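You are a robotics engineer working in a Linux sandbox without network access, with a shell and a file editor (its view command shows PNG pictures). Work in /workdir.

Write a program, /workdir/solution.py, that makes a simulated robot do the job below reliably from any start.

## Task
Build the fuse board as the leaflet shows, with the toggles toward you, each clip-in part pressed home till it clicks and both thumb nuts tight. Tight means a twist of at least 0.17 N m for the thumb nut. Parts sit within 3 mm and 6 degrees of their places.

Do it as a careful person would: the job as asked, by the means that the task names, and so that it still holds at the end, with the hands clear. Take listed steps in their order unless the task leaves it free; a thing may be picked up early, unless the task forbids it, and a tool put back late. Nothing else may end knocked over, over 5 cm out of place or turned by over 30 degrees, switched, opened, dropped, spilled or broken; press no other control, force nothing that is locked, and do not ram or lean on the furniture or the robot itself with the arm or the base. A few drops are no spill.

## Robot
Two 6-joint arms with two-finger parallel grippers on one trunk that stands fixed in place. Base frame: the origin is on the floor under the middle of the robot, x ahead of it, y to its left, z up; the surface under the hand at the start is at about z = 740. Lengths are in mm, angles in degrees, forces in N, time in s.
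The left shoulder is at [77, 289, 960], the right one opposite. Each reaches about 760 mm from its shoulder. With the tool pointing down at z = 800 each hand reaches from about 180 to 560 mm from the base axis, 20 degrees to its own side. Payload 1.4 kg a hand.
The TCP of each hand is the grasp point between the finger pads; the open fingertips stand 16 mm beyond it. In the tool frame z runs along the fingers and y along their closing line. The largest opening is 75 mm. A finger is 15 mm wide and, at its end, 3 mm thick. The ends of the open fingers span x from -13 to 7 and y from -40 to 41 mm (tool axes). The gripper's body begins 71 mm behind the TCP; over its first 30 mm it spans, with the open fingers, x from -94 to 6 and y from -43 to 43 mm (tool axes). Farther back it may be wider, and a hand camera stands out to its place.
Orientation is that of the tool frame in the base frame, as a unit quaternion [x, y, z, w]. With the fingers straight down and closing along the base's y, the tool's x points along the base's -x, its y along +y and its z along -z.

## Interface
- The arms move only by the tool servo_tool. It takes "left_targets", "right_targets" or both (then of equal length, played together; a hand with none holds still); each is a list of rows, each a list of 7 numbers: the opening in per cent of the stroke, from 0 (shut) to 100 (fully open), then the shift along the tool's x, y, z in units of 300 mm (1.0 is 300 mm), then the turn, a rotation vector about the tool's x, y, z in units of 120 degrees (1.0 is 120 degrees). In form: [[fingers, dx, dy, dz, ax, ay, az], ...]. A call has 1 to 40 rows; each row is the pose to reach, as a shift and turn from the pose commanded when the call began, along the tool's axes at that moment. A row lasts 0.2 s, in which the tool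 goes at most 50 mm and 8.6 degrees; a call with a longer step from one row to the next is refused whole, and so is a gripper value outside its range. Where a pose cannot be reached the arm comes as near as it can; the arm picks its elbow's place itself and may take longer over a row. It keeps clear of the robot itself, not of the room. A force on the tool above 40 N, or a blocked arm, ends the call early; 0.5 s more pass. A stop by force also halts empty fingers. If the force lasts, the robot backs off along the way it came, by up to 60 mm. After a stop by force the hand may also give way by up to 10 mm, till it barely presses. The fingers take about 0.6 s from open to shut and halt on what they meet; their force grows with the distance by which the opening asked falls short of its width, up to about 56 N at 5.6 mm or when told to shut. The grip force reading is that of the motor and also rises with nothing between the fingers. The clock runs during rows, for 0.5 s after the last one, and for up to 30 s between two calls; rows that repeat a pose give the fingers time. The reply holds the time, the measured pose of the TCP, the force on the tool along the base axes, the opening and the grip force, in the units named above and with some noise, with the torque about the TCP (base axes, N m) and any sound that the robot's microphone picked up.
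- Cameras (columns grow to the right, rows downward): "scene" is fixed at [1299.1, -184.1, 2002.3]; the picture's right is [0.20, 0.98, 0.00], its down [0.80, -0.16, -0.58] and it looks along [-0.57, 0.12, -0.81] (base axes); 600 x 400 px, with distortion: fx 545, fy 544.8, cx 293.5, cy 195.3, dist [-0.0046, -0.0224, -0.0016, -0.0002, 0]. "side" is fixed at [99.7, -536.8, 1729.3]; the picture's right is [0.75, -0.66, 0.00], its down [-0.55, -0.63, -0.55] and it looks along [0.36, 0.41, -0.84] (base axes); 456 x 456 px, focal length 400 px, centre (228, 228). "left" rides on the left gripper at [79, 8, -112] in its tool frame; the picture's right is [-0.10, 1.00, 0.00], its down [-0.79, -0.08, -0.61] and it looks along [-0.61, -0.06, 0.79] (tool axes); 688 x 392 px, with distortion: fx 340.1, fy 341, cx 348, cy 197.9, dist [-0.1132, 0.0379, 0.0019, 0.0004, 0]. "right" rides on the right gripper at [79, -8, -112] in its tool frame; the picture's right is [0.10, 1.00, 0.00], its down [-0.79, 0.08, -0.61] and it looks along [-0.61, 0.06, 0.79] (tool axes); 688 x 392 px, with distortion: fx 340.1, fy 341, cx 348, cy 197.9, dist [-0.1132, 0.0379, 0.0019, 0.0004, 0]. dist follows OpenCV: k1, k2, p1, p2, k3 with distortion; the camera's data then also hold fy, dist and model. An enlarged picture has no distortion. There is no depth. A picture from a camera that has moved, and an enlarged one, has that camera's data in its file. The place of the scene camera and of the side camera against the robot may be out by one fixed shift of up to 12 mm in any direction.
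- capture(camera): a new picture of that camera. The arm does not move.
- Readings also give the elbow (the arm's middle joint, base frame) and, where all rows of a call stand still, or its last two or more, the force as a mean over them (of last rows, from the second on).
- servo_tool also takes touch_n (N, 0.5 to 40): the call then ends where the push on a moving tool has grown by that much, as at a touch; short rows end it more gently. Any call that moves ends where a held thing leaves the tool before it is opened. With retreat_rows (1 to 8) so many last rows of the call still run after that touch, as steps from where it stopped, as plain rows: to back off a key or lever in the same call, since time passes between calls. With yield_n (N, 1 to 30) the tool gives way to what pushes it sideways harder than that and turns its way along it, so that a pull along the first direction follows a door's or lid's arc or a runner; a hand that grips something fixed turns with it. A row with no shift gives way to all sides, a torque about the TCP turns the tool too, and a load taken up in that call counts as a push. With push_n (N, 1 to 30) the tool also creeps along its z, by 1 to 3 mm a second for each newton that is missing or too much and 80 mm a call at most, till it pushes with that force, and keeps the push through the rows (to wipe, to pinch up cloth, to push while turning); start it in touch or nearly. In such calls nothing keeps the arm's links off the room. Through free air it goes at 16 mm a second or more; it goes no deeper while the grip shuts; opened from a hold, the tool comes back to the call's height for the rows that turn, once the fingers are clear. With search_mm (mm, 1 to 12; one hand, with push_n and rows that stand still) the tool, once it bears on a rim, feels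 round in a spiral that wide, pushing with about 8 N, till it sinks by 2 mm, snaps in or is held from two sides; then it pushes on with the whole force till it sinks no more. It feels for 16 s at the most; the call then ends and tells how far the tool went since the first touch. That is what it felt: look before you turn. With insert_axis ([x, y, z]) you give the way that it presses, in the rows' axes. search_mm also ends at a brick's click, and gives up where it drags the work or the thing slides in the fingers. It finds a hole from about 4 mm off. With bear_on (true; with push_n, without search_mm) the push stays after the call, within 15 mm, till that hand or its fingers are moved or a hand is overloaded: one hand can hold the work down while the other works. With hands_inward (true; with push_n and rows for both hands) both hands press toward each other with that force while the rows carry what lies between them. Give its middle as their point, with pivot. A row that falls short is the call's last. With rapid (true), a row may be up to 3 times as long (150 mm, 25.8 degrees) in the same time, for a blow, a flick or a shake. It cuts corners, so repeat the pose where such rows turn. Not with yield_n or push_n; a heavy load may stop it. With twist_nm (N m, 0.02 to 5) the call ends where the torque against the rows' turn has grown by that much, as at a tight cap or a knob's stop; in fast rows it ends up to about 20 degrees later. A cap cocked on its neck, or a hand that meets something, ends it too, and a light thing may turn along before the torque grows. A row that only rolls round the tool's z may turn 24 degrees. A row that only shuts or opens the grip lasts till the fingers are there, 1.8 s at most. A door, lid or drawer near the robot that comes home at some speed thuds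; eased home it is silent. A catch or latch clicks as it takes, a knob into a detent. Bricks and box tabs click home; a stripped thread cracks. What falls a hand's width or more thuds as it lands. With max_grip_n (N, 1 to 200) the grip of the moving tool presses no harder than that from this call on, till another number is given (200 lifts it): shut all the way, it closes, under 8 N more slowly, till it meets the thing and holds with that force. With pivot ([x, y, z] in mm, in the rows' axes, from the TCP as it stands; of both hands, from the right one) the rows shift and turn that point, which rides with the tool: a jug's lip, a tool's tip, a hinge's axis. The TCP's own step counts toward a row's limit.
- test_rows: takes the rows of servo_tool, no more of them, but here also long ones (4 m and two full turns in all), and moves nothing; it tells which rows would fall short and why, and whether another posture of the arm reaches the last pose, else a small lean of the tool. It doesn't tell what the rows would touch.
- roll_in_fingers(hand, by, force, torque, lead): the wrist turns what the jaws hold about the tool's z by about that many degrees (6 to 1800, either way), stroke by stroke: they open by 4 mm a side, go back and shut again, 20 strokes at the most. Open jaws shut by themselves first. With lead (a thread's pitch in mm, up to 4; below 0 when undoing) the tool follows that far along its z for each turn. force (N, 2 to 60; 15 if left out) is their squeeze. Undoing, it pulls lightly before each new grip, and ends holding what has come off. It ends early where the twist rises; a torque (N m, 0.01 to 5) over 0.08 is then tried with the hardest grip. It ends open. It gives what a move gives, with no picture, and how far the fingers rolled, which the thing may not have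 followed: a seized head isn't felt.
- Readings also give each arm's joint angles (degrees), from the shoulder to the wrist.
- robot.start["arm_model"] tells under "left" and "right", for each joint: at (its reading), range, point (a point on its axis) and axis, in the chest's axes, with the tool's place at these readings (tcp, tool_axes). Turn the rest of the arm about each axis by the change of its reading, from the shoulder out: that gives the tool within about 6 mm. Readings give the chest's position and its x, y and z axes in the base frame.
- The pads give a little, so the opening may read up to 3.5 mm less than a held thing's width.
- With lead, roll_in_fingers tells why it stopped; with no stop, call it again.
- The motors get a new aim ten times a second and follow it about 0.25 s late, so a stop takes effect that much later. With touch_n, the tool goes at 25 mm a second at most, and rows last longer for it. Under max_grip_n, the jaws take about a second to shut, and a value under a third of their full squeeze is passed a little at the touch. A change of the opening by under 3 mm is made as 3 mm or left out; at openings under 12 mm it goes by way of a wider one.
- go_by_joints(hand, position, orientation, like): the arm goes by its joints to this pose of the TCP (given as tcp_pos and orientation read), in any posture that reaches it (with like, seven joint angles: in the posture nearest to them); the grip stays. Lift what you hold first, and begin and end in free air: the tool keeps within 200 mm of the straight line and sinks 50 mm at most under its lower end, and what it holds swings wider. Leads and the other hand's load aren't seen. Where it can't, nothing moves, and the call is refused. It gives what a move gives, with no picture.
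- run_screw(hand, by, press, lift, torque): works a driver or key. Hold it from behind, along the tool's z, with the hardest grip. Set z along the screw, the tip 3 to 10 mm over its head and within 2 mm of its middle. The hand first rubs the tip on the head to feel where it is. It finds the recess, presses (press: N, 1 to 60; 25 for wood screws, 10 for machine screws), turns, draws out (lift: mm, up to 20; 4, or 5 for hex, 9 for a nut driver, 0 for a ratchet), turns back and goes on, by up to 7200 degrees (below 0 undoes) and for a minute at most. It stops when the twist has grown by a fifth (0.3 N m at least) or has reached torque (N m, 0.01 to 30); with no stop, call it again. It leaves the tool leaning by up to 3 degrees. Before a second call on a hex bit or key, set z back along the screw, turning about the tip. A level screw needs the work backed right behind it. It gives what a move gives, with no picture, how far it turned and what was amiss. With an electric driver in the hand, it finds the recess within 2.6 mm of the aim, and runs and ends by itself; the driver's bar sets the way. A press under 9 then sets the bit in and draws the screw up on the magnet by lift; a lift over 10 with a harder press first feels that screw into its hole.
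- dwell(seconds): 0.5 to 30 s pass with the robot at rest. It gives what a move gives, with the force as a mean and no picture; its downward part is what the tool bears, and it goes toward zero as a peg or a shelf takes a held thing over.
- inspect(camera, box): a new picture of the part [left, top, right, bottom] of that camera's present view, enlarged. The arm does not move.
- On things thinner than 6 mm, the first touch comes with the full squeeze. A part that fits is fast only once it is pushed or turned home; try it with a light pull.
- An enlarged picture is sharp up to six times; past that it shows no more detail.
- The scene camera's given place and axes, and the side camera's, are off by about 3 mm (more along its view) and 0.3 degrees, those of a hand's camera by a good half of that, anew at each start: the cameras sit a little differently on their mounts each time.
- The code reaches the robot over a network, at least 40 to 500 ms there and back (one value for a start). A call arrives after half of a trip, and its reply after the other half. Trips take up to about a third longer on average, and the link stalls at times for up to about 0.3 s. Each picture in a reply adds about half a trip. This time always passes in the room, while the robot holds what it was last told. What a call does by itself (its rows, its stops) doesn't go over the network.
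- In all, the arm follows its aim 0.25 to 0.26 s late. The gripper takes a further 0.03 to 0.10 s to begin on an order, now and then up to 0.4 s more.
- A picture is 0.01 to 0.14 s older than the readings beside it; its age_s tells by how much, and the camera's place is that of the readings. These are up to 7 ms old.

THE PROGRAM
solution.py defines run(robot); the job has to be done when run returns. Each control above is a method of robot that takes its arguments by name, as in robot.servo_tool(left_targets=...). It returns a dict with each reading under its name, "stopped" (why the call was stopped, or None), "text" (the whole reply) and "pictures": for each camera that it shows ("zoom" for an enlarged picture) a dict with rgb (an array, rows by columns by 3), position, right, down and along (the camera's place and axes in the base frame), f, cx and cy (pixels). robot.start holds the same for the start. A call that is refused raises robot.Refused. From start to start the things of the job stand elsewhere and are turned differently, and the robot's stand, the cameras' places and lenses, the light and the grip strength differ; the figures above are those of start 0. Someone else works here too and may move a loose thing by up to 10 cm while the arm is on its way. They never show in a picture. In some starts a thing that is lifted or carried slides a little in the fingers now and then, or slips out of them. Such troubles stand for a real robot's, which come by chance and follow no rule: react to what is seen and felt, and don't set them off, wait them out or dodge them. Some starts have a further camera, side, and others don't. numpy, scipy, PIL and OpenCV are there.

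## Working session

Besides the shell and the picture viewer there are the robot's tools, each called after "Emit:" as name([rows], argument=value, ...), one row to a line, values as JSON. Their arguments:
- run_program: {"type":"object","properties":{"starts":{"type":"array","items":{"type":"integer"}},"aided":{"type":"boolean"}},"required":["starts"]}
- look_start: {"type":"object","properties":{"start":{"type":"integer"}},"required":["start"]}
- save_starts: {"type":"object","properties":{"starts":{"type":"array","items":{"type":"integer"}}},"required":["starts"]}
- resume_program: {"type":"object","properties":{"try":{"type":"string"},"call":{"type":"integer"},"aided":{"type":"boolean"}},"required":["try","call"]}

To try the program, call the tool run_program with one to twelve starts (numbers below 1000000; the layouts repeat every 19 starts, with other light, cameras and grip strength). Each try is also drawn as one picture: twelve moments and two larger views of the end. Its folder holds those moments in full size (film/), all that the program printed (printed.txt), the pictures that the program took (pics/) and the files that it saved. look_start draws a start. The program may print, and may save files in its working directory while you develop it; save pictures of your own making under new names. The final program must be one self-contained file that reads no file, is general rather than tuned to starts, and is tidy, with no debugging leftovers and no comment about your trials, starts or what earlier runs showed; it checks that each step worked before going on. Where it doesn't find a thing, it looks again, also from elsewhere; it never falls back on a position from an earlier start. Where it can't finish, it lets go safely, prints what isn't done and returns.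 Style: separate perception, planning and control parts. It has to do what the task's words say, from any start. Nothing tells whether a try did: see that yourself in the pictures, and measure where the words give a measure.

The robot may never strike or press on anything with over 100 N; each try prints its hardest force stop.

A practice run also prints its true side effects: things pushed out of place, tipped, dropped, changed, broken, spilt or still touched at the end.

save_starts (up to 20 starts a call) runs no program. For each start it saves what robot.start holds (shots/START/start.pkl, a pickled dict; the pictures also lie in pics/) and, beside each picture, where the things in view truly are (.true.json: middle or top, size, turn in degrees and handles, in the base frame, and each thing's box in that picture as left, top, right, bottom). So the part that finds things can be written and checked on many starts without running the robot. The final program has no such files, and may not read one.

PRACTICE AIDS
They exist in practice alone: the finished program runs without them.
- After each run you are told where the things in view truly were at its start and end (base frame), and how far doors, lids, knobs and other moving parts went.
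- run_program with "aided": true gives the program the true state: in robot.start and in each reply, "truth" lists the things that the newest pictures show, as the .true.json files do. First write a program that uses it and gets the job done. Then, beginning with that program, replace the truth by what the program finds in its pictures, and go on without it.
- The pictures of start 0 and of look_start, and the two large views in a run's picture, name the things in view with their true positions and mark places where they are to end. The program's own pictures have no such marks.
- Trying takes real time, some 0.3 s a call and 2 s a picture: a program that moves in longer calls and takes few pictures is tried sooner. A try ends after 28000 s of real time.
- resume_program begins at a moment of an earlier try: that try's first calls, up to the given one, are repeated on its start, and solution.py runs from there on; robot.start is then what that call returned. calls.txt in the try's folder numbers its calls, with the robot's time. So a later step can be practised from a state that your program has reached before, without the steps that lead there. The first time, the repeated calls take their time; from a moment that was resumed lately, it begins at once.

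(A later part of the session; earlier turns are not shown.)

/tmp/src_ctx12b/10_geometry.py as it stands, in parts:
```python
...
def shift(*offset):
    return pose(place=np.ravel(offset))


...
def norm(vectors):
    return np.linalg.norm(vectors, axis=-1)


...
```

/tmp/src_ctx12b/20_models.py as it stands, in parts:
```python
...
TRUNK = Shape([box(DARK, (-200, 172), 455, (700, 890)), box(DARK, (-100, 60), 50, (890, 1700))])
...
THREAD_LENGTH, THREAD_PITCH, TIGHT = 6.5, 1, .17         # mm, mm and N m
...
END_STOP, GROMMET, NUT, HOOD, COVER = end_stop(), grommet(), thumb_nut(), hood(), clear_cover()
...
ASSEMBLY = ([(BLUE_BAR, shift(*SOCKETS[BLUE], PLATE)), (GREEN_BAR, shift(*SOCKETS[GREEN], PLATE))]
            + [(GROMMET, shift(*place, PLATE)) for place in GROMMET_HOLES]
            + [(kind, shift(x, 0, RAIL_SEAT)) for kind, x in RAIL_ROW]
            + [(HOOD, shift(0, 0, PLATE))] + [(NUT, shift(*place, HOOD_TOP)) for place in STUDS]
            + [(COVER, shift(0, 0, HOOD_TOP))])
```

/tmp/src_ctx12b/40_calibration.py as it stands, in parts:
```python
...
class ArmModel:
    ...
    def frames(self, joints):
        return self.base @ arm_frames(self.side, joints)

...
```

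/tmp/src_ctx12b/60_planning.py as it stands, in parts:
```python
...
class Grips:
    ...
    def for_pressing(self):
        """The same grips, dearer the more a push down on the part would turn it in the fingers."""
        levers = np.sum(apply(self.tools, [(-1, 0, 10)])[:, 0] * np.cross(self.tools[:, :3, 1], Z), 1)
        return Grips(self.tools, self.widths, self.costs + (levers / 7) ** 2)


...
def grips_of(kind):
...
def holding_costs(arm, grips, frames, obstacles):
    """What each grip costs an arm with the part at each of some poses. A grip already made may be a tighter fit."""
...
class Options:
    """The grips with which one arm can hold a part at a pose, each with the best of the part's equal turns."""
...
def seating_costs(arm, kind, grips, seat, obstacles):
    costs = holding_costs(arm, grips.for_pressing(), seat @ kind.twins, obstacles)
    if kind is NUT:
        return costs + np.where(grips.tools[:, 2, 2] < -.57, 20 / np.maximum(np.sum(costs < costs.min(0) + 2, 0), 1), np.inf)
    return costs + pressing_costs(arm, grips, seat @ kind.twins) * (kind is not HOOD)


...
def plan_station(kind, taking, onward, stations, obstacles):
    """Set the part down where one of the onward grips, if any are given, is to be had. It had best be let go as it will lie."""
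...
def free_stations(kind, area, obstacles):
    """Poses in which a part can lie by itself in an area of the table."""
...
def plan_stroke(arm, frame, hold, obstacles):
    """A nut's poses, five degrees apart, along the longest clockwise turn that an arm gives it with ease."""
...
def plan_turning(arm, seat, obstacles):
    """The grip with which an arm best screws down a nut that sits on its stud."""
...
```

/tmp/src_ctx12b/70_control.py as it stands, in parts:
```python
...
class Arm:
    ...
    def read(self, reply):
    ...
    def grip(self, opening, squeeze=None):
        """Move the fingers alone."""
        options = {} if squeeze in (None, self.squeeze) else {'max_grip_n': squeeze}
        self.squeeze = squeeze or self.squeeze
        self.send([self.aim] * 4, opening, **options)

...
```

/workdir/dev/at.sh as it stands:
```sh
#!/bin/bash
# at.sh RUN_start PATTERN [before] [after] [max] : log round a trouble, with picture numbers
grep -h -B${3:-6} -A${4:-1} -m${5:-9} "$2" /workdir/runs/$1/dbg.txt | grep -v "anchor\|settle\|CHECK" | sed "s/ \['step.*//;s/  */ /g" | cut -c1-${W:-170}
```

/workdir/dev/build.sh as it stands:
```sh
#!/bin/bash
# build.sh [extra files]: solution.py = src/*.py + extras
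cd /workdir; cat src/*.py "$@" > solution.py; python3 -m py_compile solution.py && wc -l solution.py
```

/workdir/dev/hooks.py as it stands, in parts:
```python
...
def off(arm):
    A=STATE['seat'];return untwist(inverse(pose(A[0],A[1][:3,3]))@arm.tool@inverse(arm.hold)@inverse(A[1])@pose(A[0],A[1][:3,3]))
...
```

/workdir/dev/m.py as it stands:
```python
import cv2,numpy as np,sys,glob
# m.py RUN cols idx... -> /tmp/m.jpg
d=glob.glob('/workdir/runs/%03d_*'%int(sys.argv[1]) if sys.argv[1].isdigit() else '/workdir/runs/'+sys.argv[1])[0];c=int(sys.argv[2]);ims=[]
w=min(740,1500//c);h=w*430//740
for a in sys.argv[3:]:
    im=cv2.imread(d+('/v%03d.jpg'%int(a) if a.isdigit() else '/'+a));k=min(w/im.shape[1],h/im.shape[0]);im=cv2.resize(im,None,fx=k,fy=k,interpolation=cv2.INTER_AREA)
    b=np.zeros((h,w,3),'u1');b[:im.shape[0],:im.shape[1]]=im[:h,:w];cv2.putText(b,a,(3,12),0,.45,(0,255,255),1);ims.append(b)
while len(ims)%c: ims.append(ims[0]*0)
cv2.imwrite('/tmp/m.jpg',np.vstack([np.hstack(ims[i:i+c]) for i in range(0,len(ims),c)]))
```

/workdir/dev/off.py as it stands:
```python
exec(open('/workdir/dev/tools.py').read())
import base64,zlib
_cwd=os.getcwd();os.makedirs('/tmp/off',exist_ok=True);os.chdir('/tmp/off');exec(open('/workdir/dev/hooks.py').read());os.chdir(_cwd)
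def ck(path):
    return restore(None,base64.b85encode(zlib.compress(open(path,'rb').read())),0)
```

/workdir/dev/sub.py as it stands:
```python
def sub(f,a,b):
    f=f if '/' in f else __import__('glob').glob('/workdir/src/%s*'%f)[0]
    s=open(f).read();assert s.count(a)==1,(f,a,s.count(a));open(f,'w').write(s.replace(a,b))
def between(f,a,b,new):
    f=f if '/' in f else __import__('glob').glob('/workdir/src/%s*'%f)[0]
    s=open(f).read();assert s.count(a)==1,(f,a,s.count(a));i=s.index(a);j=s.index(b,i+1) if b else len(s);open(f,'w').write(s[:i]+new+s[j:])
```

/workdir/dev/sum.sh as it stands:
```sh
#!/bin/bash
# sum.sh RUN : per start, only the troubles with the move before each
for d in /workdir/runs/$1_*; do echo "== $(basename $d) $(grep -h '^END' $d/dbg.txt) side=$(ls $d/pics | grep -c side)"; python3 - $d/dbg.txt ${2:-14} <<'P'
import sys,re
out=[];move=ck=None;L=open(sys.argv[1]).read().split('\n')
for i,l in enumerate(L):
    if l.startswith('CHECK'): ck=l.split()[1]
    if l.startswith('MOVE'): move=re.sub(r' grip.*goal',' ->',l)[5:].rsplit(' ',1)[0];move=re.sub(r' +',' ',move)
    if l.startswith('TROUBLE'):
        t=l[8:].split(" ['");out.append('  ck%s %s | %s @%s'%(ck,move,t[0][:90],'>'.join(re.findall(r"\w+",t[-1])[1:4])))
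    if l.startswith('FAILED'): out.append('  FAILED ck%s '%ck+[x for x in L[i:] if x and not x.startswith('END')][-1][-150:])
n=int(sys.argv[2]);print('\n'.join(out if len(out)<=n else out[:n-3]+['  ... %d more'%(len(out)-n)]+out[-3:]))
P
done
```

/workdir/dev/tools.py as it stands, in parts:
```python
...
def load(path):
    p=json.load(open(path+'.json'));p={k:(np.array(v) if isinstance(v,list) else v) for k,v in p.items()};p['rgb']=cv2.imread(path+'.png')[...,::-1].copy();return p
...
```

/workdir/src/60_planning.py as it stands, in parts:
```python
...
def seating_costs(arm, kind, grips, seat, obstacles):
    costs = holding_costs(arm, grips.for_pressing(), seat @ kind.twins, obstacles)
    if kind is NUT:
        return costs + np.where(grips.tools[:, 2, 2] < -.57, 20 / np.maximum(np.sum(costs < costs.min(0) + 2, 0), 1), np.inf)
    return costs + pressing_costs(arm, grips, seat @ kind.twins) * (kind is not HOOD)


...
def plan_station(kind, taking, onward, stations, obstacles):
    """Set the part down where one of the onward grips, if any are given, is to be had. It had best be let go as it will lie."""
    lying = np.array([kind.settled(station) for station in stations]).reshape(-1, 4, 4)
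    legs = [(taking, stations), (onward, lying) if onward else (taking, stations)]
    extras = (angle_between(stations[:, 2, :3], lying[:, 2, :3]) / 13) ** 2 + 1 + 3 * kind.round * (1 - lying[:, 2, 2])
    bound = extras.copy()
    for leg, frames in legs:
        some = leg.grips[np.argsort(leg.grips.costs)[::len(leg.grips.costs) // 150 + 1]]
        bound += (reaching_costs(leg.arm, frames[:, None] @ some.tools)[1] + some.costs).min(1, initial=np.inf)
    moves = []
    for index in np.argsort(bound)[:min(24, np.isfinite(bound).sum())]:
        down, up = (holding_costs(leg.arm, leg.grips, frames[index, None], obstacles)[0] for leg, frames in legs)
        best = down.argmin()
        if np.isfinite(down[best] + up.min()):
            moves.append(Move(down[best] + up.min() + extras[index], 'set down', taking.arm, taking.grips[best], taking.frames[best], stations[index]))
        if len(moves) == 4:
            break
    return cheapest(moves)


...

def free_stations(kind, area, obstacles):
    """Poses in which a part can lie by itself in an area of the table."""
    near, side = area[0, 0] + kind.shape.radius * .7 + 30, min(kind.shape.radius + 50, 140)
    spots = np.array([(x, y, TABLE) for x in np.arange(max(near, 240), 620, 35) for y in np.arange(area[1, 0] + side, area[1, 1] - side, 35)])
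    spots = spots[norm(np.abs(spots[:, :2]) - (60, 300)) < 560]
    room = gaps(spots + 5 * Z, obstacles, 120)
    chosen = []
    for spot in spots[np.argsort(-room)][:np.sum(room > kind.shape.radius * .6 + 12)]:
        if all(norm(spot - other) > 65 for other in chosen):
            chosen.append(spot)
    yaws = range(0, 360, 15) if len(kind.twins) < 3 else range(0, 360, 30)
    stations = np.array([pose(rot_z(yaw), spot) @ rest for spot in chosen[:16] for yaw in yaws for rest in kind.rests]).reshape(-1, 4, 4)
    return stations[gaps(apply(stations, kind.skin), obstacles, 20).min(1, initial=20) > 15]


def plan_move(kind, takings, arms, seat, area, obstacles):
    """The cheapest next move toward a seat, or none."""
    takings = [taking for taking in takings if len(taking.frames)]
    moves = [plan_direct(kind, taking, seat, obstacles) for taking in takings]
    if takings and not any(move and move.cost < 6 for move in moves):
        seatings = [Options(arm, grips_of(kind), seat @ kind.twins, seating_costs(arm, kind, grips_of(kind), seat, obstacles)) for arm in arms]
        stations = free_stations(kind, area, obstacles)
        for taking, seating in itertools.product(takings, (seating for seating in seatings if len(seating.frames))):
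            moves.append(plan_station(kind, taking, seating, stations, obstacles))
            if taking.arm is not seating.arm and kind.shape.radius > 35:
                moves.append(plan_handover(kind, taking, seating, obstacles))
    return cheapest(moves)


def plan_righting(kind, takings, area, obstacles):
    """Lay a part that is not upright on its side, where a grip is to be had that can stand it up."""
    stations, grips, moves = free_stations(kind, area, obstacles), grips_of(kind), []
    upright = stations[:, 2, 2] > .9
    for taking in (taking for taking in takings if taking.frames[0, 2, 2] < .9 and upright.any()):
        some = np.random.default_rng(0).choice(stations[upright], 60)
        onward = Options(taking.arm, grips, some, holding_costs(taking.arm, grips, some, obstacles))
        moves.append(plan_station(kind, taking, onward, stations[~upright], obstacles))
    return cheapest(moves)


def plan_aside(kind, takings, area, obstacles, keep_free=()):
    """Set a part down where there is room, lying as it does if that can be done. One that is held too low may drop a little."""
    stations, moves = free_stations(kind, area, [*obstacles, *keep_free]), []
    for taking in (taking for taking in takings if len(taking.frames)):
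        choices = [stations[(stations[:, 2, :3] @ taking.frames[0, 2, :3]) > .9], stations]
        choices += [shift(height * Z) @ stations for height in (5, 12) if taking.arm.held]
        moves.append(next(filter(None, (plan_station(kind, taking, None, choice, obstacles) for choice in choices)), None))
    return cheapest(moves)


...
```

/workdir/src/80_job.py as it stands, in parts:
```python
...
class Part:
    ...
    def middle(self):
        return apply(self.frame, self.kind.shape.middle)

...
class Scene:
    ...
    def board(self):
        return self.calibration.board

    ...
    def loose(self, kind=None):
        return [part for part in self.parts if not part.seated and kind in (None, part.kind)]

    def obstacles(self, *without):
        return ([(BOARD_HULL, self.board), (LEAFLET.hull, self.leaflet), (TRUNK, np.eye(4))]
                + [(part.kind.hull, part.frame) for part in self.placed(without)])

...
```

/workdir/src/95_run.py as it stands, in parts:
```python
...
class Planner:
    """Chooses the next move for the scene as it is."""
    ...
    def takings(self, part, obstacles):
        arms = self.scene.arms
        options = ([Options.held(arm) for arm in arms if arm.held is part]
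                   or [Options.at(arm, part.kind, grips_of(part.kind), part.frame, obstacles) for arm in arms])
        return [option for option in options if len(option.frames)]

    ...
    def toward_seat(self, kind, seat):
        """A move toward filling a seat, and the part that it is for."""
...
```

```bash
cd /workdir; dev/build.sh; cat > dev/t104.py <<'E'
exec(open('/workdir/dev/off.py').read())
import time
scene=ck('runs/060_start104/ck1383.pkl');P=Planner(scene)
kind,seat=ASSEMBLY[17]
part=scene.loose(NUT)[0];print(part.middle,[(p.kind.name,p.middle.round()) for p in scene.loose()])
obs=scene.obstacles(part);tk=P.takings(part,obs);S=scene.board@seat
st=free_stations(kind,scene.area,obs);print(np.unique(st[:,:2,3].round(),axis=0).tolist())
for arm in scene.arms:
    c=seating_costs(arm,kind,grips_of(kind),S,obs);o=Options(arm,grips_of(kind),S@kind.twins,c);print(arm.name,len(o.frames),np.sort(o.grips.costs)[:5], len(grips_of(kind).costs), len(kind.twins))
    for t in tk:
        m=plan_station(kind,t,o,st,obs);print(t.arm.name,m and (m.cost,m.goal[:3,3]))
    t0=time.time();ok=[]
    for i in np.argsort(o.grips.costs)[:12]:
        try: ok.append(len(plan_stroke(arm,S@shift(THREAD_LENGTH*Z),o.grips.tools[i],obs)))
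        except Trouble: ok.append(0)
    print(ok,time.time()-t0)
E
python3 dev/t104.py
```

```text
2856 solution.py
[444.5 586.7 748. ] [('clear cover', array([ 330., -197.,  757.])), ('thumb nut', array([445., 587., 748.]))]
[[301.0, 355.0], [301.0, 425.0], [301.0, 495.0], [301.0, 565.0], [302.0, 351.0], [302.0, 355.0], [302.0, 359.0], [302.0, 421.0], [302.0, 425.0], [302.0, 429.0], [302.0, 491.0], [302.0, 495.0], [302.0, 499.0], [302.0, 561.0], [302.0, 565.0], [302.0, 569.0], [303.0, 351.0], [303.0, 359.0], [303.0, 421.0], [303.0, 429.0], [303.0, 491.0], [303.0, 499.0], [303.0, 561.0], [303.0, 569.0], [305.0, 348.0], [305.0, 362.0], [305.0, 418.0], [305.0, 432.0], [305.0, 488.0], [305.0, 502.0], [305.0, 558.0], [305.0, 572.0], [306.0, 348.0], [306.0, 361.0], [306.0, 418.0], [306.0, 431.0], [306.0, 488.0], [306.0, 501.0], [306.0, 558.0], [306.0, 571.0], [307.0, 354.0], [307.0, 355.0], [307.0, 356.0], [307.0, 424.0], [307.0, 425.0], [307.0, 426.0], [307.0, 494.0], [307.0, 495.0], [307.0, 496.0], [307.0, 564.0], [307.0, 565.0], [307.0, 566.0], [308.0, 353.0], [308.0, 354.0], [308.0, 355.0], [308.0, 357.0], [308.0, 423.0], [308.0, 424.0], [308.0, 425.0], [308.0, 427.0], [308.0, 493.0], [308.0, 494.0], [308.0, 495.0], [308.0, 497.0], [308.0, 563.0], [308.0, 564.0], [308.0, 565.0], [308.0, 567.0], [309.0, 347.0], [309.0, 352.0], [309.0, 353.0], [309.0, 354.0], [309.0, 355.0], [309.0, 356.0], [309.0, 357.0], [309.0, 362.0], [309.0, 363.0], [309.0, 417.0], [309.0, 422.0], [309.0, 423.0], [309.0, 424.0], [309.0, 425.0], [309.0, 426.0], [309.0, 427.0], [309.0, 432.0], [309.0, 433.0], [309.0, 487.0], [309.0, 492.0], [309.0, 493.0], [309.0, 494.0], [309.0, 495.0], [309.0, 496.0], [309.0, 497.0], [309.0, 502.0], [309.0, 503.0], [309.0, 557.0], [309.0, 562.0], [309.0, 563.0], [309.0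, 564.0], [309.0, 565.0], [309.0, 566.0], [309.0, 567.0], [309.0, 572.0], [309.0, 573.0], [310.0, 354.0], [310.0, 356.0], [310.0, 424.0], [310.0, 426.0], [310.0, 494.0], [310.0, 496.0], [310.0, 564.0], [310.0, 566.0], [311.0, 353.0], [311.0, 354.0], [311.0, 355.0], [311.0, 357.0], [311.0, 423.0], [311.0, 424.0], [311.0, 425.0], [311.0, 427.0], [311.0, 493.0], [311.0, 494.0], [311.0, 495.0], [311.0, 497.0], [311.0, 563.0], [311.0, 564.0], [311.0, 565.0], [311.0, 567.0], [312.0, 354.0], [312.0, 355.0], [312.0, 356.0], [312.0, 424.0], [312.0, 425.0], [312.0, 426.0], [312.0, 494.0], [312.0, 495.0], [312.0, 496.0], [312.0, 564.0], [312.0, 565.0], [312.0, 566.0], [313.0, 348.0], [313.0, 361.0], [313.0, 362.0], [313.0, 418.0], [313.0, 431.0], [313.0, 432.0], [313.0, 488.0], [313.0, 501.0], [313.0, 502.0], [313.0, 558.0], [313.0, 571.0], [313.0, 572.0], [316.0, 351.0], [316.0, 359.0], [316.0, 421.0], [316.0, 429.0], [316.0, 491.0], [316.0, 499.0], [316.0, 561.0], [316.0, 569.0], [317.0, 355.0], [317.0, 425.0], [317.0, 495.0], [317.0, 565.0], [336.0, -485.0], [336.0, -415.0], [337.0, -489.0], [337.0, -485.0], [337.0, -481.0], [337.0, -419.0], [337.0, -415.0], [337.0, -411.0], [338.0, -489.0], [338.0, -481.0], [338.0, -419.0], [338.0, -411.0], [340.0, -492.0], [340.0, -478.0], [340.0, -422.0], [340.0, -408.0], [341.0, -492.0], [341.0, -479.0], [341.0, -422.0], [341.0, -409.0], [342.0, -486.0], [342.0, -485.0], [342.0, -484.0], [342.0, -416.0], [342.0, -415.0], [342.0, -414.0], [343.0, -487.0], [343.0, -486.0], [343.0, -485.0], [343.0, -483.0], [343.0, -417.0], [343.0, -416.0], [343.0, -415.0], [343.0, -413.0], [344.0, -493.0], [344.0, -488.0], [344.0, -487.0], [344.0, -486.0], [344.0, -485.0], [344.0, -484.0], [344.0, -483.0], [344.0, -478.0], [344.0, -477.0], [344.0, -423.0], [344.0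, -418.0], [344.0, -417.0], [344.0, -416.0], [344.0, -415.0], [344.0, -414.0], [344.0, -413.0], [344.0, -408.0], [344.0, -407.0], [345.0, -486.0], [345.0, -484.0], [345.0, -416.0], [345.0, -414.0], [346.0, -487.0], [346.0, -486.0], [346.0, -485.0], [346.0, -483.0], [346.0, -417.0], [346.0, -416.0], [346.0, -415.0], [346.0, -413.0], [347.0, -486.0], [347.0, -485.0], [347.0, -484.0], [347.0, -416.0], [347.0, -415.0], [347.0, -414.0], [348.0, -492.0], [348.0, -479.0], [348.0, -478.0], [348.0, -422.0], [348.0, -409.0], [348.0, -408.0], [351.0, -489.0], [351.0, -481.0], [351.0, -419.0], [351.0, -411.0], [352.0, -485.0], [352.0, -415.0], [406.0, 355.0], [406.0, 565.0], [407.0, 351.0], [407.0, 355.0], [407.0, 359.0], [407.0, 561.0], [407.0, 565.0], [407.0, 569.0], [408.0, 351.0], [408.0, 359.0], [408.0, 561.0], [408.0, 569.0], [410.0, 348.0], [410.0, 362.0], [410.0, 558.0], [410.0, 572.0], [411.0, 348.0], [411.0, 361.0], [411.0, 558.0], [411.0, 571.0], [412.0, 354.0], [412.0, 355.0], [412.0, 356.0], [412.0, 564.0], [412.0, 565.0], [412.0, 566.0], [413.0, 353.0], [413.0, 354.0], [413.0, 355.0], [413.0, 357.0], [413.0, 563.0], [413.0, 564.0], [413.0, 565.0], [413.0, 567.0], [414.0, 347.0], [414.0, 352.0], [414.0, 353.0], [414.0, 354.0], [414.0, 355.0], [414.0, 356.0], [414.0, 357.0], [414.0, 362.0], [414.0, 363.0], [414.0, 557.0], [414.0, 562.0], [414.0, 563.0], [414.0, 564.0], [414.0, 565.0], [414.0, 566.0], [414.0, 567.0], [414.0, 572.0], [414.0, 573.0], [415.0, 354.0], [415.0, 356.0], [415.0, 564.0], [415.0, 566.0], [416.0, 353.0], [416.0, 354.0], [416.0, 355.0], [416.0, 357.0], [416.0, 563.0], [416.0, 564.0], [416.0, 565.0], [416.0, 567.0], [417.0, 354.0], [417.0, 355.0], [417.0, 356.0], [417.0, 564.0], [417.0, 565.0], [417.0, 566.0], [418.0, 348.0], [418.0, 361.0], [418.0, 362.0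], [418.0, 558.0], [418.0, 571.0], [418.0, 572.0], [421.0, 351.0], [421.0, 359.0], [421.0, 561.0], [421.0, 569.0], [422.0, 355.0], [422.0, 565.0], [441.0, -485.0], [442.0, -489.0], [442.0, -485.0], [442.0, -481.0], [443.0, -489.0], [443.0, -481.0], [445.0, -492.0], [445.0, -478.0], [446.0, -492.0], [446.0, -479.0], [447.0, -486.0], [447.0, -485.0], [447.0, -484.0], [448.0, -487.0], [448.0, -486.0], [448.0, -485.0], [448.0, -483.0], [449.0, -493.0], [449.0, -488.0], [449.0, -487.0], [449.0, -486.0], [449.0, -485.0], [449.0, -484.0], [449.0, -483.0], [449.0, -478.0], [449.0, -477.0], [450.0, -486.0], [450.0, -484.0], [451.0, -487.0], [451.0, -486.0], [451.0, -485.0], [451.0, -483.0], [452.0, -486.0], [452.0, -485.0], [452.0, -484.0], [453.0, -492.0], [453.0, -479.0], [453.0, -478.0], [456.0, -489.0], [456.0, -481.0], [457.0, -485.0], [511.0, 390.0], [511.0, 460.0], [511.0, 530.0], [512.0, 386.0], [512.0, 390.0], [512.0, 394.0], [512.0, 456.0], [512.0, 460.0], [512.0, 464.0], [512.0, 526.0], [512.0, 530.0], [512.0, 534.0], [513.0, 386.0], [513.0, 394.0], [513.0, 456.0], [513.0, 464.0], [513.0, 526.0], [513.0, 534.0], [515.0, 383.0], [515.0, 397.0], [515.0, 453.0], [515.0, 467.0], [515.0, 523.0], [515.0, 537.0], [516.0, 383.0], [516.0, 396.0], [516.0, 453.0], [516.0, 466.0], [516.0, 523.0], [516.0, 536.0], [517.0, 389.0], [517.0, 390.0], [517.0, 391.0], [517.0, 459.0], [517.0, 460.0], [517.0, 461.0], [517.0, 529.0], [517.0, 530.0], [517.0, 531.0], [518.0, 388.0], [518.0, 389.0], [518.0, 390.0], [518.0, 392.0], [518.0, 458.0], [518.0, 459.0], [518.0, 460.0], [518.0, 462.0], [518.0, 528.0], [518.0, 529.0], [518.0, 530.0], [518.0, 532.0], [519.0, 382.0], [519.0, 387.0], [519.0, 388.0], [519.0, 389.0], [519.0, 390.0], [519.0, 391.0], [519.0, 392.0], [519.0, 397.0], [519.0, 398.0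], [519.0, 452.0], [519.0, 457.0], [519.0, 458.0], [519.0, 459.0], [519.0, 460.0], [519.0, 461.0], [519.0, 462.0], [519.0, 467.0], [519.0, 468.0], [519.0, 522.0], [519.0, 527.0], [519.0, 528.0], [519.0, 529.0], [519.0, 530.0], [519.0, 531.0], [519.0, 532.0], [519.0, 537.0], [519.0, 538.0], [520.0, 389.0], [520.0, 391.0], [520.0, 459.0], [520.0, 461.0], [520.0, 529.0], [520.0, 531.0], [521.0, 388.0], [521.0, 389.0], [521.0, 390.0], [521.0, 392.0], [521.0, 458.0], [521.0, 459.0], [521.0, 460.0], [521.0, 462.0], [521.0, 528.0], [521.0, 529.0], [521.0, 530.0], [521.0, 532.0], [522.0, 389.0], [522.0, 390.0], [522.0, 391.0], [522.0, 459.0], [522.0, 460.0], [522.0, 461.0], [522.0, 529.0], [522.0, 530.0], [522.0, 531.0], [523.0, 383.0], [523.0, 396.0], [523.0, 397.0], [523.0, 453.0], [523.0, 466.0], [523.0, 467.0], [523.0, 523.0], [523.0, 536.0], [523.0, 537.0], [526.0, 386.0], [526.0, 394.0], [526.0, 456.0], [526.0, 464.0], [526.0, 526.0], [526.0, 534.0], [527.0, 390.0], [527.0, 460.0], [527.0, 530.0], [546.0, -450.0], [546.0, -380.0], [546.0, -310.0], [546.0, -240.0], [547.0, -454.0], [547.0, -450.0], [547.0, -446.0], [547.0, -384.0], [547.0, -380.0], [547.0, -376.0], [547.0, -314.0], [547.0, -310.0], [547.0, -306.0], [547.0, -244.0], [547.0, -240.0], [547.0, -236.0], [548.0, -454.0], [548.0, -446.0], [548.0, -384.0], [548.0, -376.0], [548.0, -314.0], [548.0, -306.0], [548.0, -244.0], [548.0, -236.0], [550.0, -457.0], [550.0, -443.0], [550.0, -387.0], [550.0, -373.0], [550.0, -317.0], [550.0, -303.0], [550.0, -247.0], [550.0, -233.0], [551.0, -457.0], [551.0, -444.0], [551.0, -387.0], [551.0, -374.0], [551.0, -317.0], [551.0, -304.0], [551.0, -247.0], [551.0, -234.0], [552.0, -451.0], [552.0, -450.0], [552.0, -449.0], [552.0, -381.0], [552.0, -380.0], [552.0, -379.0], [552.0,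 -311.0], [552.0, -310.0], [552.0, -309.0], [552.0, -241.0], [552.0, -240.0], [552.0, -239.0], [553.0, -452.0], [553.0, -451.0], [553.0, -450.0], [553.0, -448.0], [553.0, -382.0], [553.0, -381.0], [553.0, -380.0], [553.0, -378.0], [553.0, -312.0], [553.0, -311.0], [553.0, -310.0], [553.0, -308.0], [553.0, -242.0], [553.0, -241.0], [553.0, -240.0], [553.0, -238.0], [554.0, -458.0], [554.0, -453.0], [554.0, -452.0], [554.0, -451.0], [554.0, -450.0], [554.0, -449.0], [554.0, -448.0], [554.0, -443.0], [554.0, -442.0], [554.0, -388.0], [554.0, -383.0], [554.0, -382.0], [554.0, -381.0], [554.0, -380.0], [554.0, -379.0], [554.0, -378.0], [554.0, -373.0], [554.0, -372.0], [554.0, -318.0], [554.0, -313.0], [554.0, -312.0], [554.0, -311.0], [554.0, -310.0], [554.0, -309.0], [554.0, -308.0], [554.0, -303.0], [554.0, -302.0], [554.0, -248.0], [554.0, -243.0], [554.0, -242.0], [554.0, -241.0], [554.0, -240.0], [554.0, -239.0], [554.0, -238.0], [554.0, -233.0], [554.0, -232.0], [555.0, -451.0], [555.0, -449.0], [555.0, -381.0], [555.0, -379.0], [555.0, -311.0], [555.0, -309.0], [555.0, -241.0], [555.0, -239.0], [556.0, -452.0], [556.0, -451.0], [556.0, -450.0], [556.0, -448.0], [556.0, -382.0], [556.0, -381.0], [556.0, -380.0], [556.0, -378.0], [556.0, -312.0], [556.0, -311.0], [556.0, -310.0], [556.0, -308.0], [556.0, -242.0], [556.0, -241.0], [556.0, -240.0], [556.0, -238.0], [557.0, -451.0], [557.0, -450.0], [557.0, -449.0], [557.0, -381.0], [557.0, -380.0], [557.0, -379.0], [557.0, -311.0], [557.0, -310.0], [557.0, -309.0], [557.0, -241.0], [557.0, -240.0], [557.0, -239.0], [558.0, -457.0], [558.0, -444.0], [558.0, -443.0], [558.0, -387.0], [558.0, -374.0], [558.0, -373.0], [558.0, -317.0], [558.0, -304.0], [558.0, -303.0], [558.0, -247.0], [558.0, -234.0], [558.0, -233.0], [561.0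, -454.0], [561.0, -446.0], [561.0, -384.0], [561.0, -376.0], [561.0, -314.0], [561.0, -306.0], [561.0, -244.0], [561.0, -236.0], [562.0, -450.0], [562.0, -380.0], [562.0, -310.0], [562.0, -240.0]]
left 30 [10.9 10.9 10.9 10.9 10.9] 4608 24
left (np.float64(13.205711123551856), array([414.4, 354.8, 740.1]))
[0, 0, 0, 0, 0, 0, 0, 0, 0, 0, 0, 0] 0.0822591781616211
right 96 [5.1 5.1 5.1 5.1 5.1] 4608 24
left None
[20, 20, 20, 20, 20, 20, 20, 20, 20, 20, 20, 20] 0.14921998977661133
```

```bash
cd /workdir; python3 - <<'E'
exec(open('dev/sub.py').read())
sub('60','''def free_stations(kind, area, obstacles):
    """Poses in which a part can lie by itself in an area of the table."""''','''def free_stations(kind, area, obstacles, *arms):
    """Poses in which a part can lie by itself in an area of the table, within the reach of each of some arms."""''')
sub('60','''    spots = spots[norm(np.abs(spots[:, :2]) - (60, 300)) < 560]
''','''    for arm in arms:
        spots = spots[norm(spots[:, :2] - (60, 300 * arm.side)) < 580]
''')
sub('60','''        stations = free_stations(kind, area, obstacles)
        for taking, seating in itertools.product(takings, (seating for seating in seatings if len(seating.frames))):
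''','''        for taking, seating in itertools.product(takings, (seating for seating in seatings if len(seating.frames))):
            stations = free_stations(kind, area, obstacles, taking.arm, seating.arm)
''')
sub('60','''    stations, grips, moves = free_stations(kind, area, obstacles), grips_of(kind), []
    upright = stations[:, 2, 2] > .9
    for taking in (taking for taking in takings if taking.frames[0, 2, 2] < .9 and upright.any()):
        some = np.random.default_rng(0).choice(stations[upright], 60)
        onward = Options(taking.arm, grips, some, holding_costs(taking.arm, grips, some, obstacles))
        moves.append(plan_station(kind, taking, onward, stations[~upright], obstacles))
''','''    grips, moves = grips_of(kind), []
    for taking in (taking for taking in takings if taking.frames[0, 2, 2] < .9):
        stations = free_stations(kind, area, obstacles, taking.arm)
        upright = stations[:, 2, 2] > .9
        if upright.any():
            some = np.random.default_rng(0).choice(stations[upright], 60)
            onward = Options(taking.arm, grips, some, holding_costs(taking.arm, grips, some, obstacles))
            moves.append(plan_station(kind, taking, onward, stations[~upright], obstacles))
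''')
sub('60','''    stations, moves = free_stations(kind, area, [*obstacles, *keep_free]), []
    for taking in (taking for taking in takings if len(taking.frames)):
''','''    moves = []
    for taking in (taking for taking in takings if len(taking.frames)):
        stations = free_stations(kind, area, [*obstacles, *keep_free], taking.arm)
''')
E
dev/build.sh; cat > dev/t104.py <<'E'
exec(open('/workdir/dev/off.py').read())
import time
scene=ck('runs/060_start104/ck1383.pkl');P=Planner(scene)
kind,seat=ASSEMBLY[17]
part=scene.loose(NUT)[0]
obs=scene.obstacles(part);S0=scene.board@seat
g=grips_of(NUT);g=g[np.nonzero((np.abs(g.tools[:,0,1])<1e-3)&(g.tools[:,1,1]>0)&(g.tools[:,2,2]<-.57))[0]];print(len(g.costs))
import collections
T=collections.defaultdict(list)
for arm in scene.arms:
  for dy in range(-120,200,40):
    sh=shift(0,dy*arm.side,0);S=sh@S0;o=[(s,sh@f) for s,f in obs]
    c=holding_costs(arm,g.for_pressing(),S@kind.twins,o);n=np.sum(c<c.min(0)+2,0)
    for i in np.nonzero(n)[0]:
        try: L=len(plan_stroke(arm,S@shift(THREAD_LENGTH*Z),g.tools[i],o))
        except Trouble: L=0
        T[int(n[i])].append(L)
for k in sorted(T): print(k,len(T[k]),'ok %.2f'%np.mean(np.array(T[k])>0),np.median(T[k]))
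m,p=P.toward_seat(kind,seat);print(m.action,m.arm.name,m.cost,m.goal[:3,3])
E
python3 dev/t104.py
```

```text
2860 solution.py
405
1 219 ok 0.04 0.0
2 96 ok 0.03 0.0
3 51 ok 0.82 11.0
4 123 ok 1.00 17.0
5 57 ok 1.00 13.0
6 90 ok 1.00 14.0
7 54 ok 1.00 18.0
8 66 ok 1.00 21.0
9 39 ok 1.00 24.0
10 3 ok 1.00 24.0
set down left 7.367108512649158 [309.4 144.8 740.1]
```

```bash
cd /workdir; python3 - <<'E'
exec(open('dev/sub.py').read())
sub('60','''        return costs + np.where(grips.tools[:, 2, 2] < -.57, 20 / np.maximum(np.sum(costs < costs.min(0) + 2, 0), 1), np.inf)
''','''        sweeps = np.sum(costs < costs.min(0) + 2, 0)
        return costs + np.where((grips.tools[:, 2, 2] < -.57) & (sweeps > 2), 20 / np.maximum(sweeps, 1), np.inf)
''')
E
dev/build.sh; cat > dev/t104.py <<'E'
exec(open('/workdir/dev/off.py').read())
scene=ck('runs/060_start104/ck1383.pkl');P=Planner(scene)
kind,seat=ASSEMBLY[17]
part=scene.loose(NUT)[0]
obs=scene.obstacles(part,*scene.loose());S0=scene.board@seat
g=grips_of(NUT);g=g[np.nonzero((np.abs(g.tools[:,0,1])<1e-3)&(g.tools[:,1,1]>0)&(g.tools[:,2,2]<-.57))[0]]
arm=scene.arms[1]
for x in (599,615):
  for y in (-40,-12,0,15):
    sh=shift(x-S0[0,3],y-S0[1,3],0);S=sh@S0;o=[(s,sh@f) for s,f in obs if s is not TRUNK]
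    c=holding_costs(arm,g.for_pressing(),S@kind.twins,o);n=np.sum(c<c.min(0)+2,0);m=plan_turning(arm,S,o)
    print(x,y,np.bincount(n)[1:],m and (round(m.cost,1),len(plan_stroke(arm,S,m.grip.tools,o))))
E
python3 dev/t104.py; for s in 0 1 2 3 4 5 6 7 8 9 10 11 12 13 14 15 16 17 18; do python3 - $s <<'E'
import sys,json,glob
f=glob.glob(f'/workdir/shots/{sys.argv[1]}/pics/*scene.true.json')+glob.glob(f'/workdir/shots/{sys.argv[1]}/*scene.true.json')
d=json.load(open(f[0]));d=d if isinstance(d,list) else d.get('things',d)
print(sys.argv[1],[(t.get('centre') or t.get('middle')) for t in d if 'board' in t['name'] or 'base' in t['name']][:1],end='; ')
E
done
```

```text
2861 solution.py
599 -40 [ 0  9  3  9  0 15 12] (np.float64(7.1), 18)
599 -12 [ 0  0  0  9 12 15] (np.float64(7.8), 16)
599 0 [ 0  0  0 21 12  3] (np.float64(8.4), 17)
599 15 [ 0  0 12  9 12  3] (np.float64(8.4), 17)
615 -40 [ 0  0  0 21  0 15] (np.float64(7.9), 15)
615 -12 [ 0  0 12  9 12  3] (np.float64(8.5), 16)
615 0 [ 0  3 18  0 15] (np.float64(8.9), 14)
615 15 [ 0  0  9  0 15] (np.float64(9.3), 15)
0 [[681.0, 383.0, 772.0]]; 1 [[686.0, 352.0, 772.0]]; 2 [[706.0, 386.0, 772.0]]; 3 [[667.0, 325.0, 772.0]]; 4 [[749.0, 315.0, 772.0]]; 5 [[652.0, 335.0, 772.0]]; 6 [[738.0, 322.0, 772.0]]; 7 [[774.0, 390.0, 772.0]]; 8 [[652.0, 327.0, 772.0]]; 9 [[767.0, 414.0, 772.0]]; 10 [[732.0, 245.0, 772.0]]; 11 [[619.0, 337.0, 772.0]]; 12 [[765.0, 291.0, 772.0]]; 13 [[723.0, 356.0, 772.0]]; 14 [[671.0, 312.0, 772.0]]; 15 [[693.0, 321.0, 772.0]]; 16 [[778.0, 214.0, 772.0]]; 17 [[713.0, 416.0, 772.0]]; 18 [[640.0, 456.0, 772.0]]; 
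```

```bash
cd /workdir; dev/sum.sh 060 9 | cut -c1-210; W=200 dev/at.sh 060_start148 "does not get to the part" 8 40 1
```

```text
== 060_start104 END rss 583 cpu 458 side=2
  ckNone grommet left drag 32.1 at [697. 111.] -> [661.7 257.3 740. ] | stopped in row 5 (left hand): the force on the tool passed its limit at 40 N (the readings @attempt>carry_out>drag
  ck355 grommet left seat 6.3 at [317. 353.] -> [602.2 50.2 757. ] | the grommet did not click @attempt>carry_out>clip_in
  ck387 grommet right seat 7.4 at [253. 242.] -> [602.2 -9.8 757.1] | the grommet is not where it was @attempt>carry_out>take
  ck415 grommet left seat 7.5 at [322. 283.] -> [602.2 -9.8 757.1] | the grommet did not click @attempt>carry_out>clip_in
  ck568 red main switch right drag 34.5 at [ 796. -390.] -> [ 723.9 -326.1 757.8] | the red main switch did not follow the fingers @attempt>carry_out>drag
  ck873 black breaker right set down 7.7 at [ 667. -276.] -> [ 373.5 -443.7 740. ] | the black breaker lies otherwise than was thought @attempt>carry_out>take
  ... 23 more
  ck1691 thumb nut left seat 74.1 at [520. 531.] -> [598.1 -61.7 807.1] | the thumb nut cannot be turned with this grip @attempt>carry_out>start_nut
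  ck1712 thumb nut left seat 75.8 at [525. 533.] -> [598.1 -61.7 807.1] | the thumb nut cannot be turned with this grip @attempt>carry_out>start_nut
  ck1727 thumb nut left seat 79.7 at [520. 529.] -> [598.1 -61.7 807.1] | the thumb nut cannot be turned with this grip @attempt>carry_out>start_nut
== 060_start148 END rss 505 cpu 318 side=2
  ck90 blue terminal bar left hand over 7.4 at [ 329. -147.] -> [343. 3.7 929. ] | the blue terminal bar is not where it was @attempt>carry_out>take
  ck109 blue terminal bar right hand over 6.7 at [288. -95.] -> [347.9 -4.4 932.1] | the fingers did not close on the blue terminal bar as they should @attempt>carry_out>hand_over
  ck177 green terminal bar right drag 37.0 at [ 783. -431.] -> [ 750.6 -424.3 747. ] | the green terminal bar did not follow the fingers @attempt>carry_out>drag
  ck208 green terminal bar right drag 39.7 at [ 786. -430.] -> [ 768.3 -444.2 747. ] | the green terminal bar did not follow the fingers @attempt>carry_out>drag
  ck237 green terminal bar right drag 39.1 at [ 778. -414.] -> [ 752.5 -429.6 740. ] | the green terminal bar did not follow the fingers @attempt>carry_out>drag
  ck1026 hood left seat 4.7 at [692. 319.] -> [484.2 -51.3 756.9] | the left hand does not get to the part @attempt>carry_out>take
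  ... 1 more
  ck1049 hood left set down 7.4 at [698. 321.] -> [611.9 328.7 740. ] | stopped in row 8 (left hand): the force on the tool passed its limit at 40 N (the readings @attempt>carry_out>take
  ck1049 hood left set down 7.4 at [698. 321.] -> [611.9 328.7 740. ] | stopped in row 9 (left hand): the force on the tool passed its limit at 40 N (the readings @withdraw>move>follow
  ck1060 hood left seat 8.0 at [702. 323.] -> [484.2 -51.3 756.9] | the hood lies otherwise than was thought @attempt>carry_out>take
== 060_start195 END rss 458 cpu 219 side=2
  ck373 end stop left seat 1.2 at [347. 253.] -> [484.7 95.4 758.6] | the end stop did not click @attempt>carry_out>clip_in
  ck873 end stop right set down 11.7 at [637. -82.] -> [ 301. -363.6 744.9] | the end stop is not where it was @attempt>carry_out>set_down
== 060_start201 END rss 485 cpu 217 side=2
  ck334 grommet right seat 5.2 at [238. 246.] -> [ 552.3 -110.6 756.8] | the grommet did not click @attempt>carry_out>clip_in
== 060_start202 END rss 497 cpu 244 side=2
  ck214 grommet right seat 5.0 at [290. 138.] -> [552.3 -40.7 757. ] | the grommet is not where it was @attempt>carry_out>take
== 060_start203 END rss 483 cpu 327 side=2
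  ck84 blue terminal bar right hand over 7.1 at [ 394. -234.] -> [336.1 -9. 933.1] | the blue terminal bar has slipped from the fingers @attempt>carry_out>hand_over
  ck740 purple breaker right seat 4.7 at [ 573. -238.] -> [484.9 -62.5 758.5] | the right hand does not get to the part @attempt>carry_out>take
  ck851 yellow breaker right seat 2.7 at [ 427. -493.] -> [484.9 -80.5 758.5] | the yellow breaker cannot be held still over its seat @attempt>carry_out>clip_in
  ck891 yellow breaker right seat 5.1 at [503. -81.] -> [484.9 -80.5 758.5] | the yellow breaker cannot be held still over its seat @attempt>carry_out>clip_in
  ck1053 hood left seat 3.4 at [721. 358.] -> [484.5 0.5 757. ] | stopped in row 8 (left hand): the arm was blocked; the commanded pose is now the measured  @attempt>carry_out>lay_on
== 060_start207 END rss 494 cpu 196 side=2
  ck162 green terminal bar left seat 0.9 at [339. 4.] -> [411.6 0.7 757.1] | the green terminal bar did not click @attempt>carry_out>clip_in
== 060_start208 END rss 418 cpu 221 side=2
  ck280 end stop left seat 5.8 at [ 379. -210.] -> [484.6 194.8 758.4] | the end stop lies otherwise than was thought @attempt>carry_out>take
  ck310 end stop left seat 5.7 at [ 392. -260.] -> [484.6 194.8 758.4] | the end stop does not sit in the fingers as it should @attempt>carry_out>take
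  ck780 end stop right seat 6.0 at [ 310. -351.] -> [484.8 4.8 758.5] | the end stop did not click @attempt>carry_out>clip_in
 grip right (60.1,) 60.0 0.0
STEP 15 hood
MOVE hood left seat 4.7 at [692. 319.] grip [ -7.7 -63. 67.7] [ 0.8 0. -0.6] [-0.6 0. -0.8] 12.7 goal [484.2 -51.3 756.9] 3s
 match left 0.74 n146 [ 6.5 2.5 0.2 -0.1 -0.1 0. ] v222
TROUBLE the left hand does not get to the part
MOVE hood left set down 6.9 at [698. 321.] grip [ 7.7 -63. 68.7] [ 0.6 0. -0.8] [0.8 0. 0.6] 12.7 goal [611.9 328.7 740. ] 8s
 said[1047] stopped in row 19 (left hand): the force on the tool passed its limit at 40 N (the readings are from after the stop); the commanded pose is now the measured one
TROUBLE stopped in row 19 (left hand): the force on the tool passed its limit at 40 N (the readings are from after the stop); the commanded pose is now the measured one
MOVE hood left set down 7.4 at [698. 321.] grip [-17.1 -63. 68.7] [ 0.6 0. -0.8] [0.8 0. 0.6] 12.7 goal [611.9 328.7 740. ] 7s
 match left 0.63 n207 [ 4.3 2.2 -0.6 -0.1 -0. -0.1] v223
 said[1056] stopped in row 8 (left hand): the force on the tool passed its limit at 40 N (the readings are from after the stop); the commanded pose is now the measured one
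TROUBLE stopped in row 8 (left hand): the force on the tool passed its limit at 40 N (the readings are from after the stop); the commanded pose is now the measured one
 said[1058] stopped in row 9 (left hand): the force on the tool passed its limit at 40 N (the readings are from after the stop); the commanded pose is now the measured one
TROUBLE stopped in row 9 (left hand): the force on the tool passed its limit at 40 N (the readings are from after the stop); the commanded pose is now the measured one ['recover', 'withdraw', 'move', 
MOVE hood left seat 8.0 at [702. 323.] grip [ 8.3 63. 66.6] [-0.9 0. -0.5] [ 0.5 0. -0.9] 12.7 goal [484.2 -51.3 756.9] 4s
 match left 0.76 n111 [-7.5 -8.4 2.5 -0. -0.4 1.5] v224
TROUBLE the hood lies otherwise than was thought
MOVE hood left set down 6.4 at [695. 314.] grip [-32.4 63. 68.7] [-0.6 0. -0.8] [-0.8 0. 0.6] 12.7 goal [611.9 328.7 740. ] 8s
 match left 0.75 n203 [-5.7 -0.4 -3.7 -0.2 -0.1 -0.1] v225
 reach [-1.1 1.5 -0. -0.4 -0.1 -0.5] q [-10. 70. 51. 54. 53. 103.]
 grip left (0, 200) 13.7 50.9
 match left 0.62 n188 [-1.2 -0.2 1.5 0.1 0.3 0.3] v226
 match scene 0.67 n381 [-0.4 4.6 4.6 0.3 0.3 -0. ] v227
 match side 0.77 n357 [-3.2 1.7 5.4 0.4 -0.1 0. ] v228
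 refit [-0.6 1.2 3.1 0.5 0.1 0.2] TRUE-est [-3.1 0. -0.4] tilt 2 yaw -69.0
 match left 0.66 n187 [-0.7 -1.3 -1.3 -0.3 0.2 0.1] v229
 match scene 0.68 n393 [ 0.4 0.9 1.7 -0.1 0. -0.2] v230
 match side 0.75 n366 [ 0.3 -0.4 0.7 -0.1 -0.1 -0.2] v231
 refit [ 0.4 -0.4 0.1 0.1 -0.1 -0. ] TRUE-est [-0.4 0.3 0.5] tilt 1 yaw -75.0
 grip left (26.7,) 26.6 0.0
```

```bash
cd /workdir; python3 dev/m.py runs/060_start148 2 222 223 224 225; sed -n '1026,1062p' runs/060_start148/calls.txt | cut -c1-110 | awk 'NR%1==0' | head -40; sed -n 286,300p src/20_models.py
```

```text
1026 2021.0 s servo_tool
1027 2022.7 s go_by_joints
1028 2026.5 s servo_tool
1029 2028.7 s servo_tool
1030 2032.1 s servo_tool
1031 2034.2 s servo_tool
1032 2034.2 s capture
1033 2036.8 s servo_tool
1034 2038.6 s servo_tool
1035 2041.0 s servo_tool
1036 2043.4 s servo_tool
1037 2047.0 s servo_tool
1038 2049.7 s servo_tool
1039 2052.5 s servo_tool
1040 2055.5 s servo_tool
1041 2058.3 s servo_tool
1042 2060.9 s servo_tool
1043 2063.9 s servo_tool
1044 2066.5 s servo_tool
1045 2068.9 s servo_tool
1046 2077.3 s go_by_joints
1047 2081.7 s servo_tool
1048 2082.5 s go_by_joints
1049 2084.9 s servo_tool
1050 2092.2 s go_by_joints
1051 2097.2 s servo_tool
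1052 2097.3 s capture
1053 2100.2 s servo_tool
1054 2102.8 s servo_tool
1055 2105.6 s servo_tool
1056 2107.7 s servo_tool
1057 2108.5 s go_by_joints
1058 2111.2 s servo_tool
1059 2112.0 s go_by_joints
1060 2114.8 s servo_tool
1061 2119.3 s go_by_joints
1062 2123.9 s servo_tool
        return [disc(BRASS, 0, 0, 7.8, (0, 4), facets), disc(BRASS, 0, 0, 12.1, (4, 16), facets)]

    bore = [disc(DARK, 0, 0, 3.1, ends, 12) for ends in ((-.1, 1), (15, 16.1))]
    rests = rot_y([0, -10, 10, -18, 18, 90, 99, 108])
    return Kind('thumb nut', BRASS, Shape(steps(20) + bore), Shape(steps(12)), round_faces(12, 4, 16, 16), rests, .3, ALL_ROUND, 25)


def hood():
    top = (47.5, 50)
    handles = [box(GREY, 49.5, (s * 56.7, s * 69.4), (50, 64)) for s in (-1, 1)]
    solids = walls(WHITE, 0, 0, 135, 95, 2.5, (0, 50)) + handles + [disc(DARK, *place, 3.8, (50, 50.1), 14) for place in STUDS]
    solids += [plate for s in (-1, 1) for plate in (box(WHITE, 135, (s * 23, s * 95), top), box(WHITE, (s * 90.5, s * 135), 95, top))]
    faces = [Faces((0, s * 63.05, 57), Y, 12.7, X, (49.5, 7)) for s in (-1, 1)]
    return Kind('hood', GREY, Shape(solids), Shape([box(WHITE, 135, 95, (0, 50))] + handles), faces, [UPRIGHT], 3, (0, 180))
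Traceback (most recent call last):
  File "/workdir/dev/m.py", line 3, in <module>
    d=glob.glob('/workdir/runs/%03d_*'%int(sys.argv[1]) if sys.argv[1].isdigit() else '/workdir/runs/'+sys.argv[1])[0];c=int(sys.argv[2]);ims=[]
      ~~~~~~~~~~~~~~~~~~~~~~~~~~~~~~~~~~~~~~~~~~~~~~~~~~~~~~~~~~~~~~~~~~~~~~~~~~~~~~~~~~~~~~~~~~~~~~~~~~~~~~~~~~~~~^^^
IndexError: list index out of range
```

View /tmp/m.jpg

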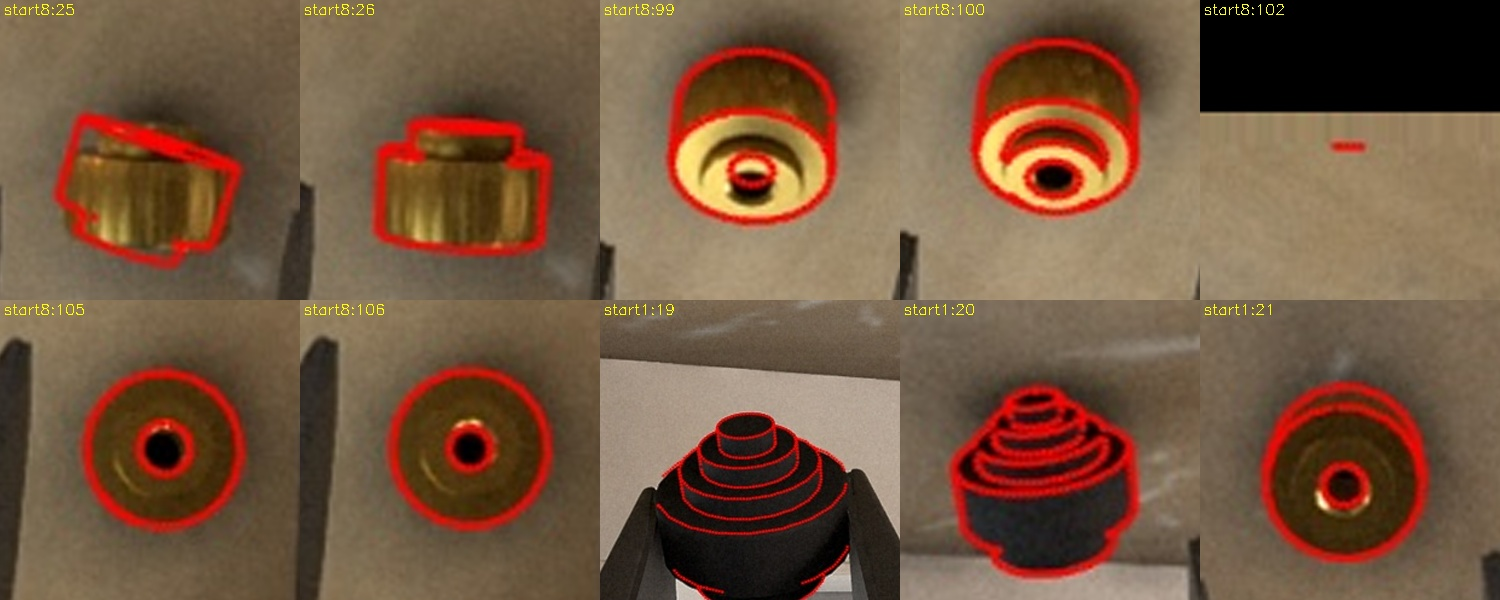

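```bash
cd /workdir; python3 dev/m.py 060_start148 2 222 223 224 225; ls runs/060_start148 | grep -v "^v\|^ck" | head -20; ls runs/060_start148/film
```

```text
calls.txt
dbg.txt
film
film.png
fric.txt
pics
printed.txt
solution.py
survey90.pkl
00_0s.png
01_83s.png
02_141s.png
03_329s.png
04_513s.png
05_869s.png
06_1074s.png
07_1481s.png
08_1821s.png
09_2487s.png
10_2910s.png
11_3232s.png
```

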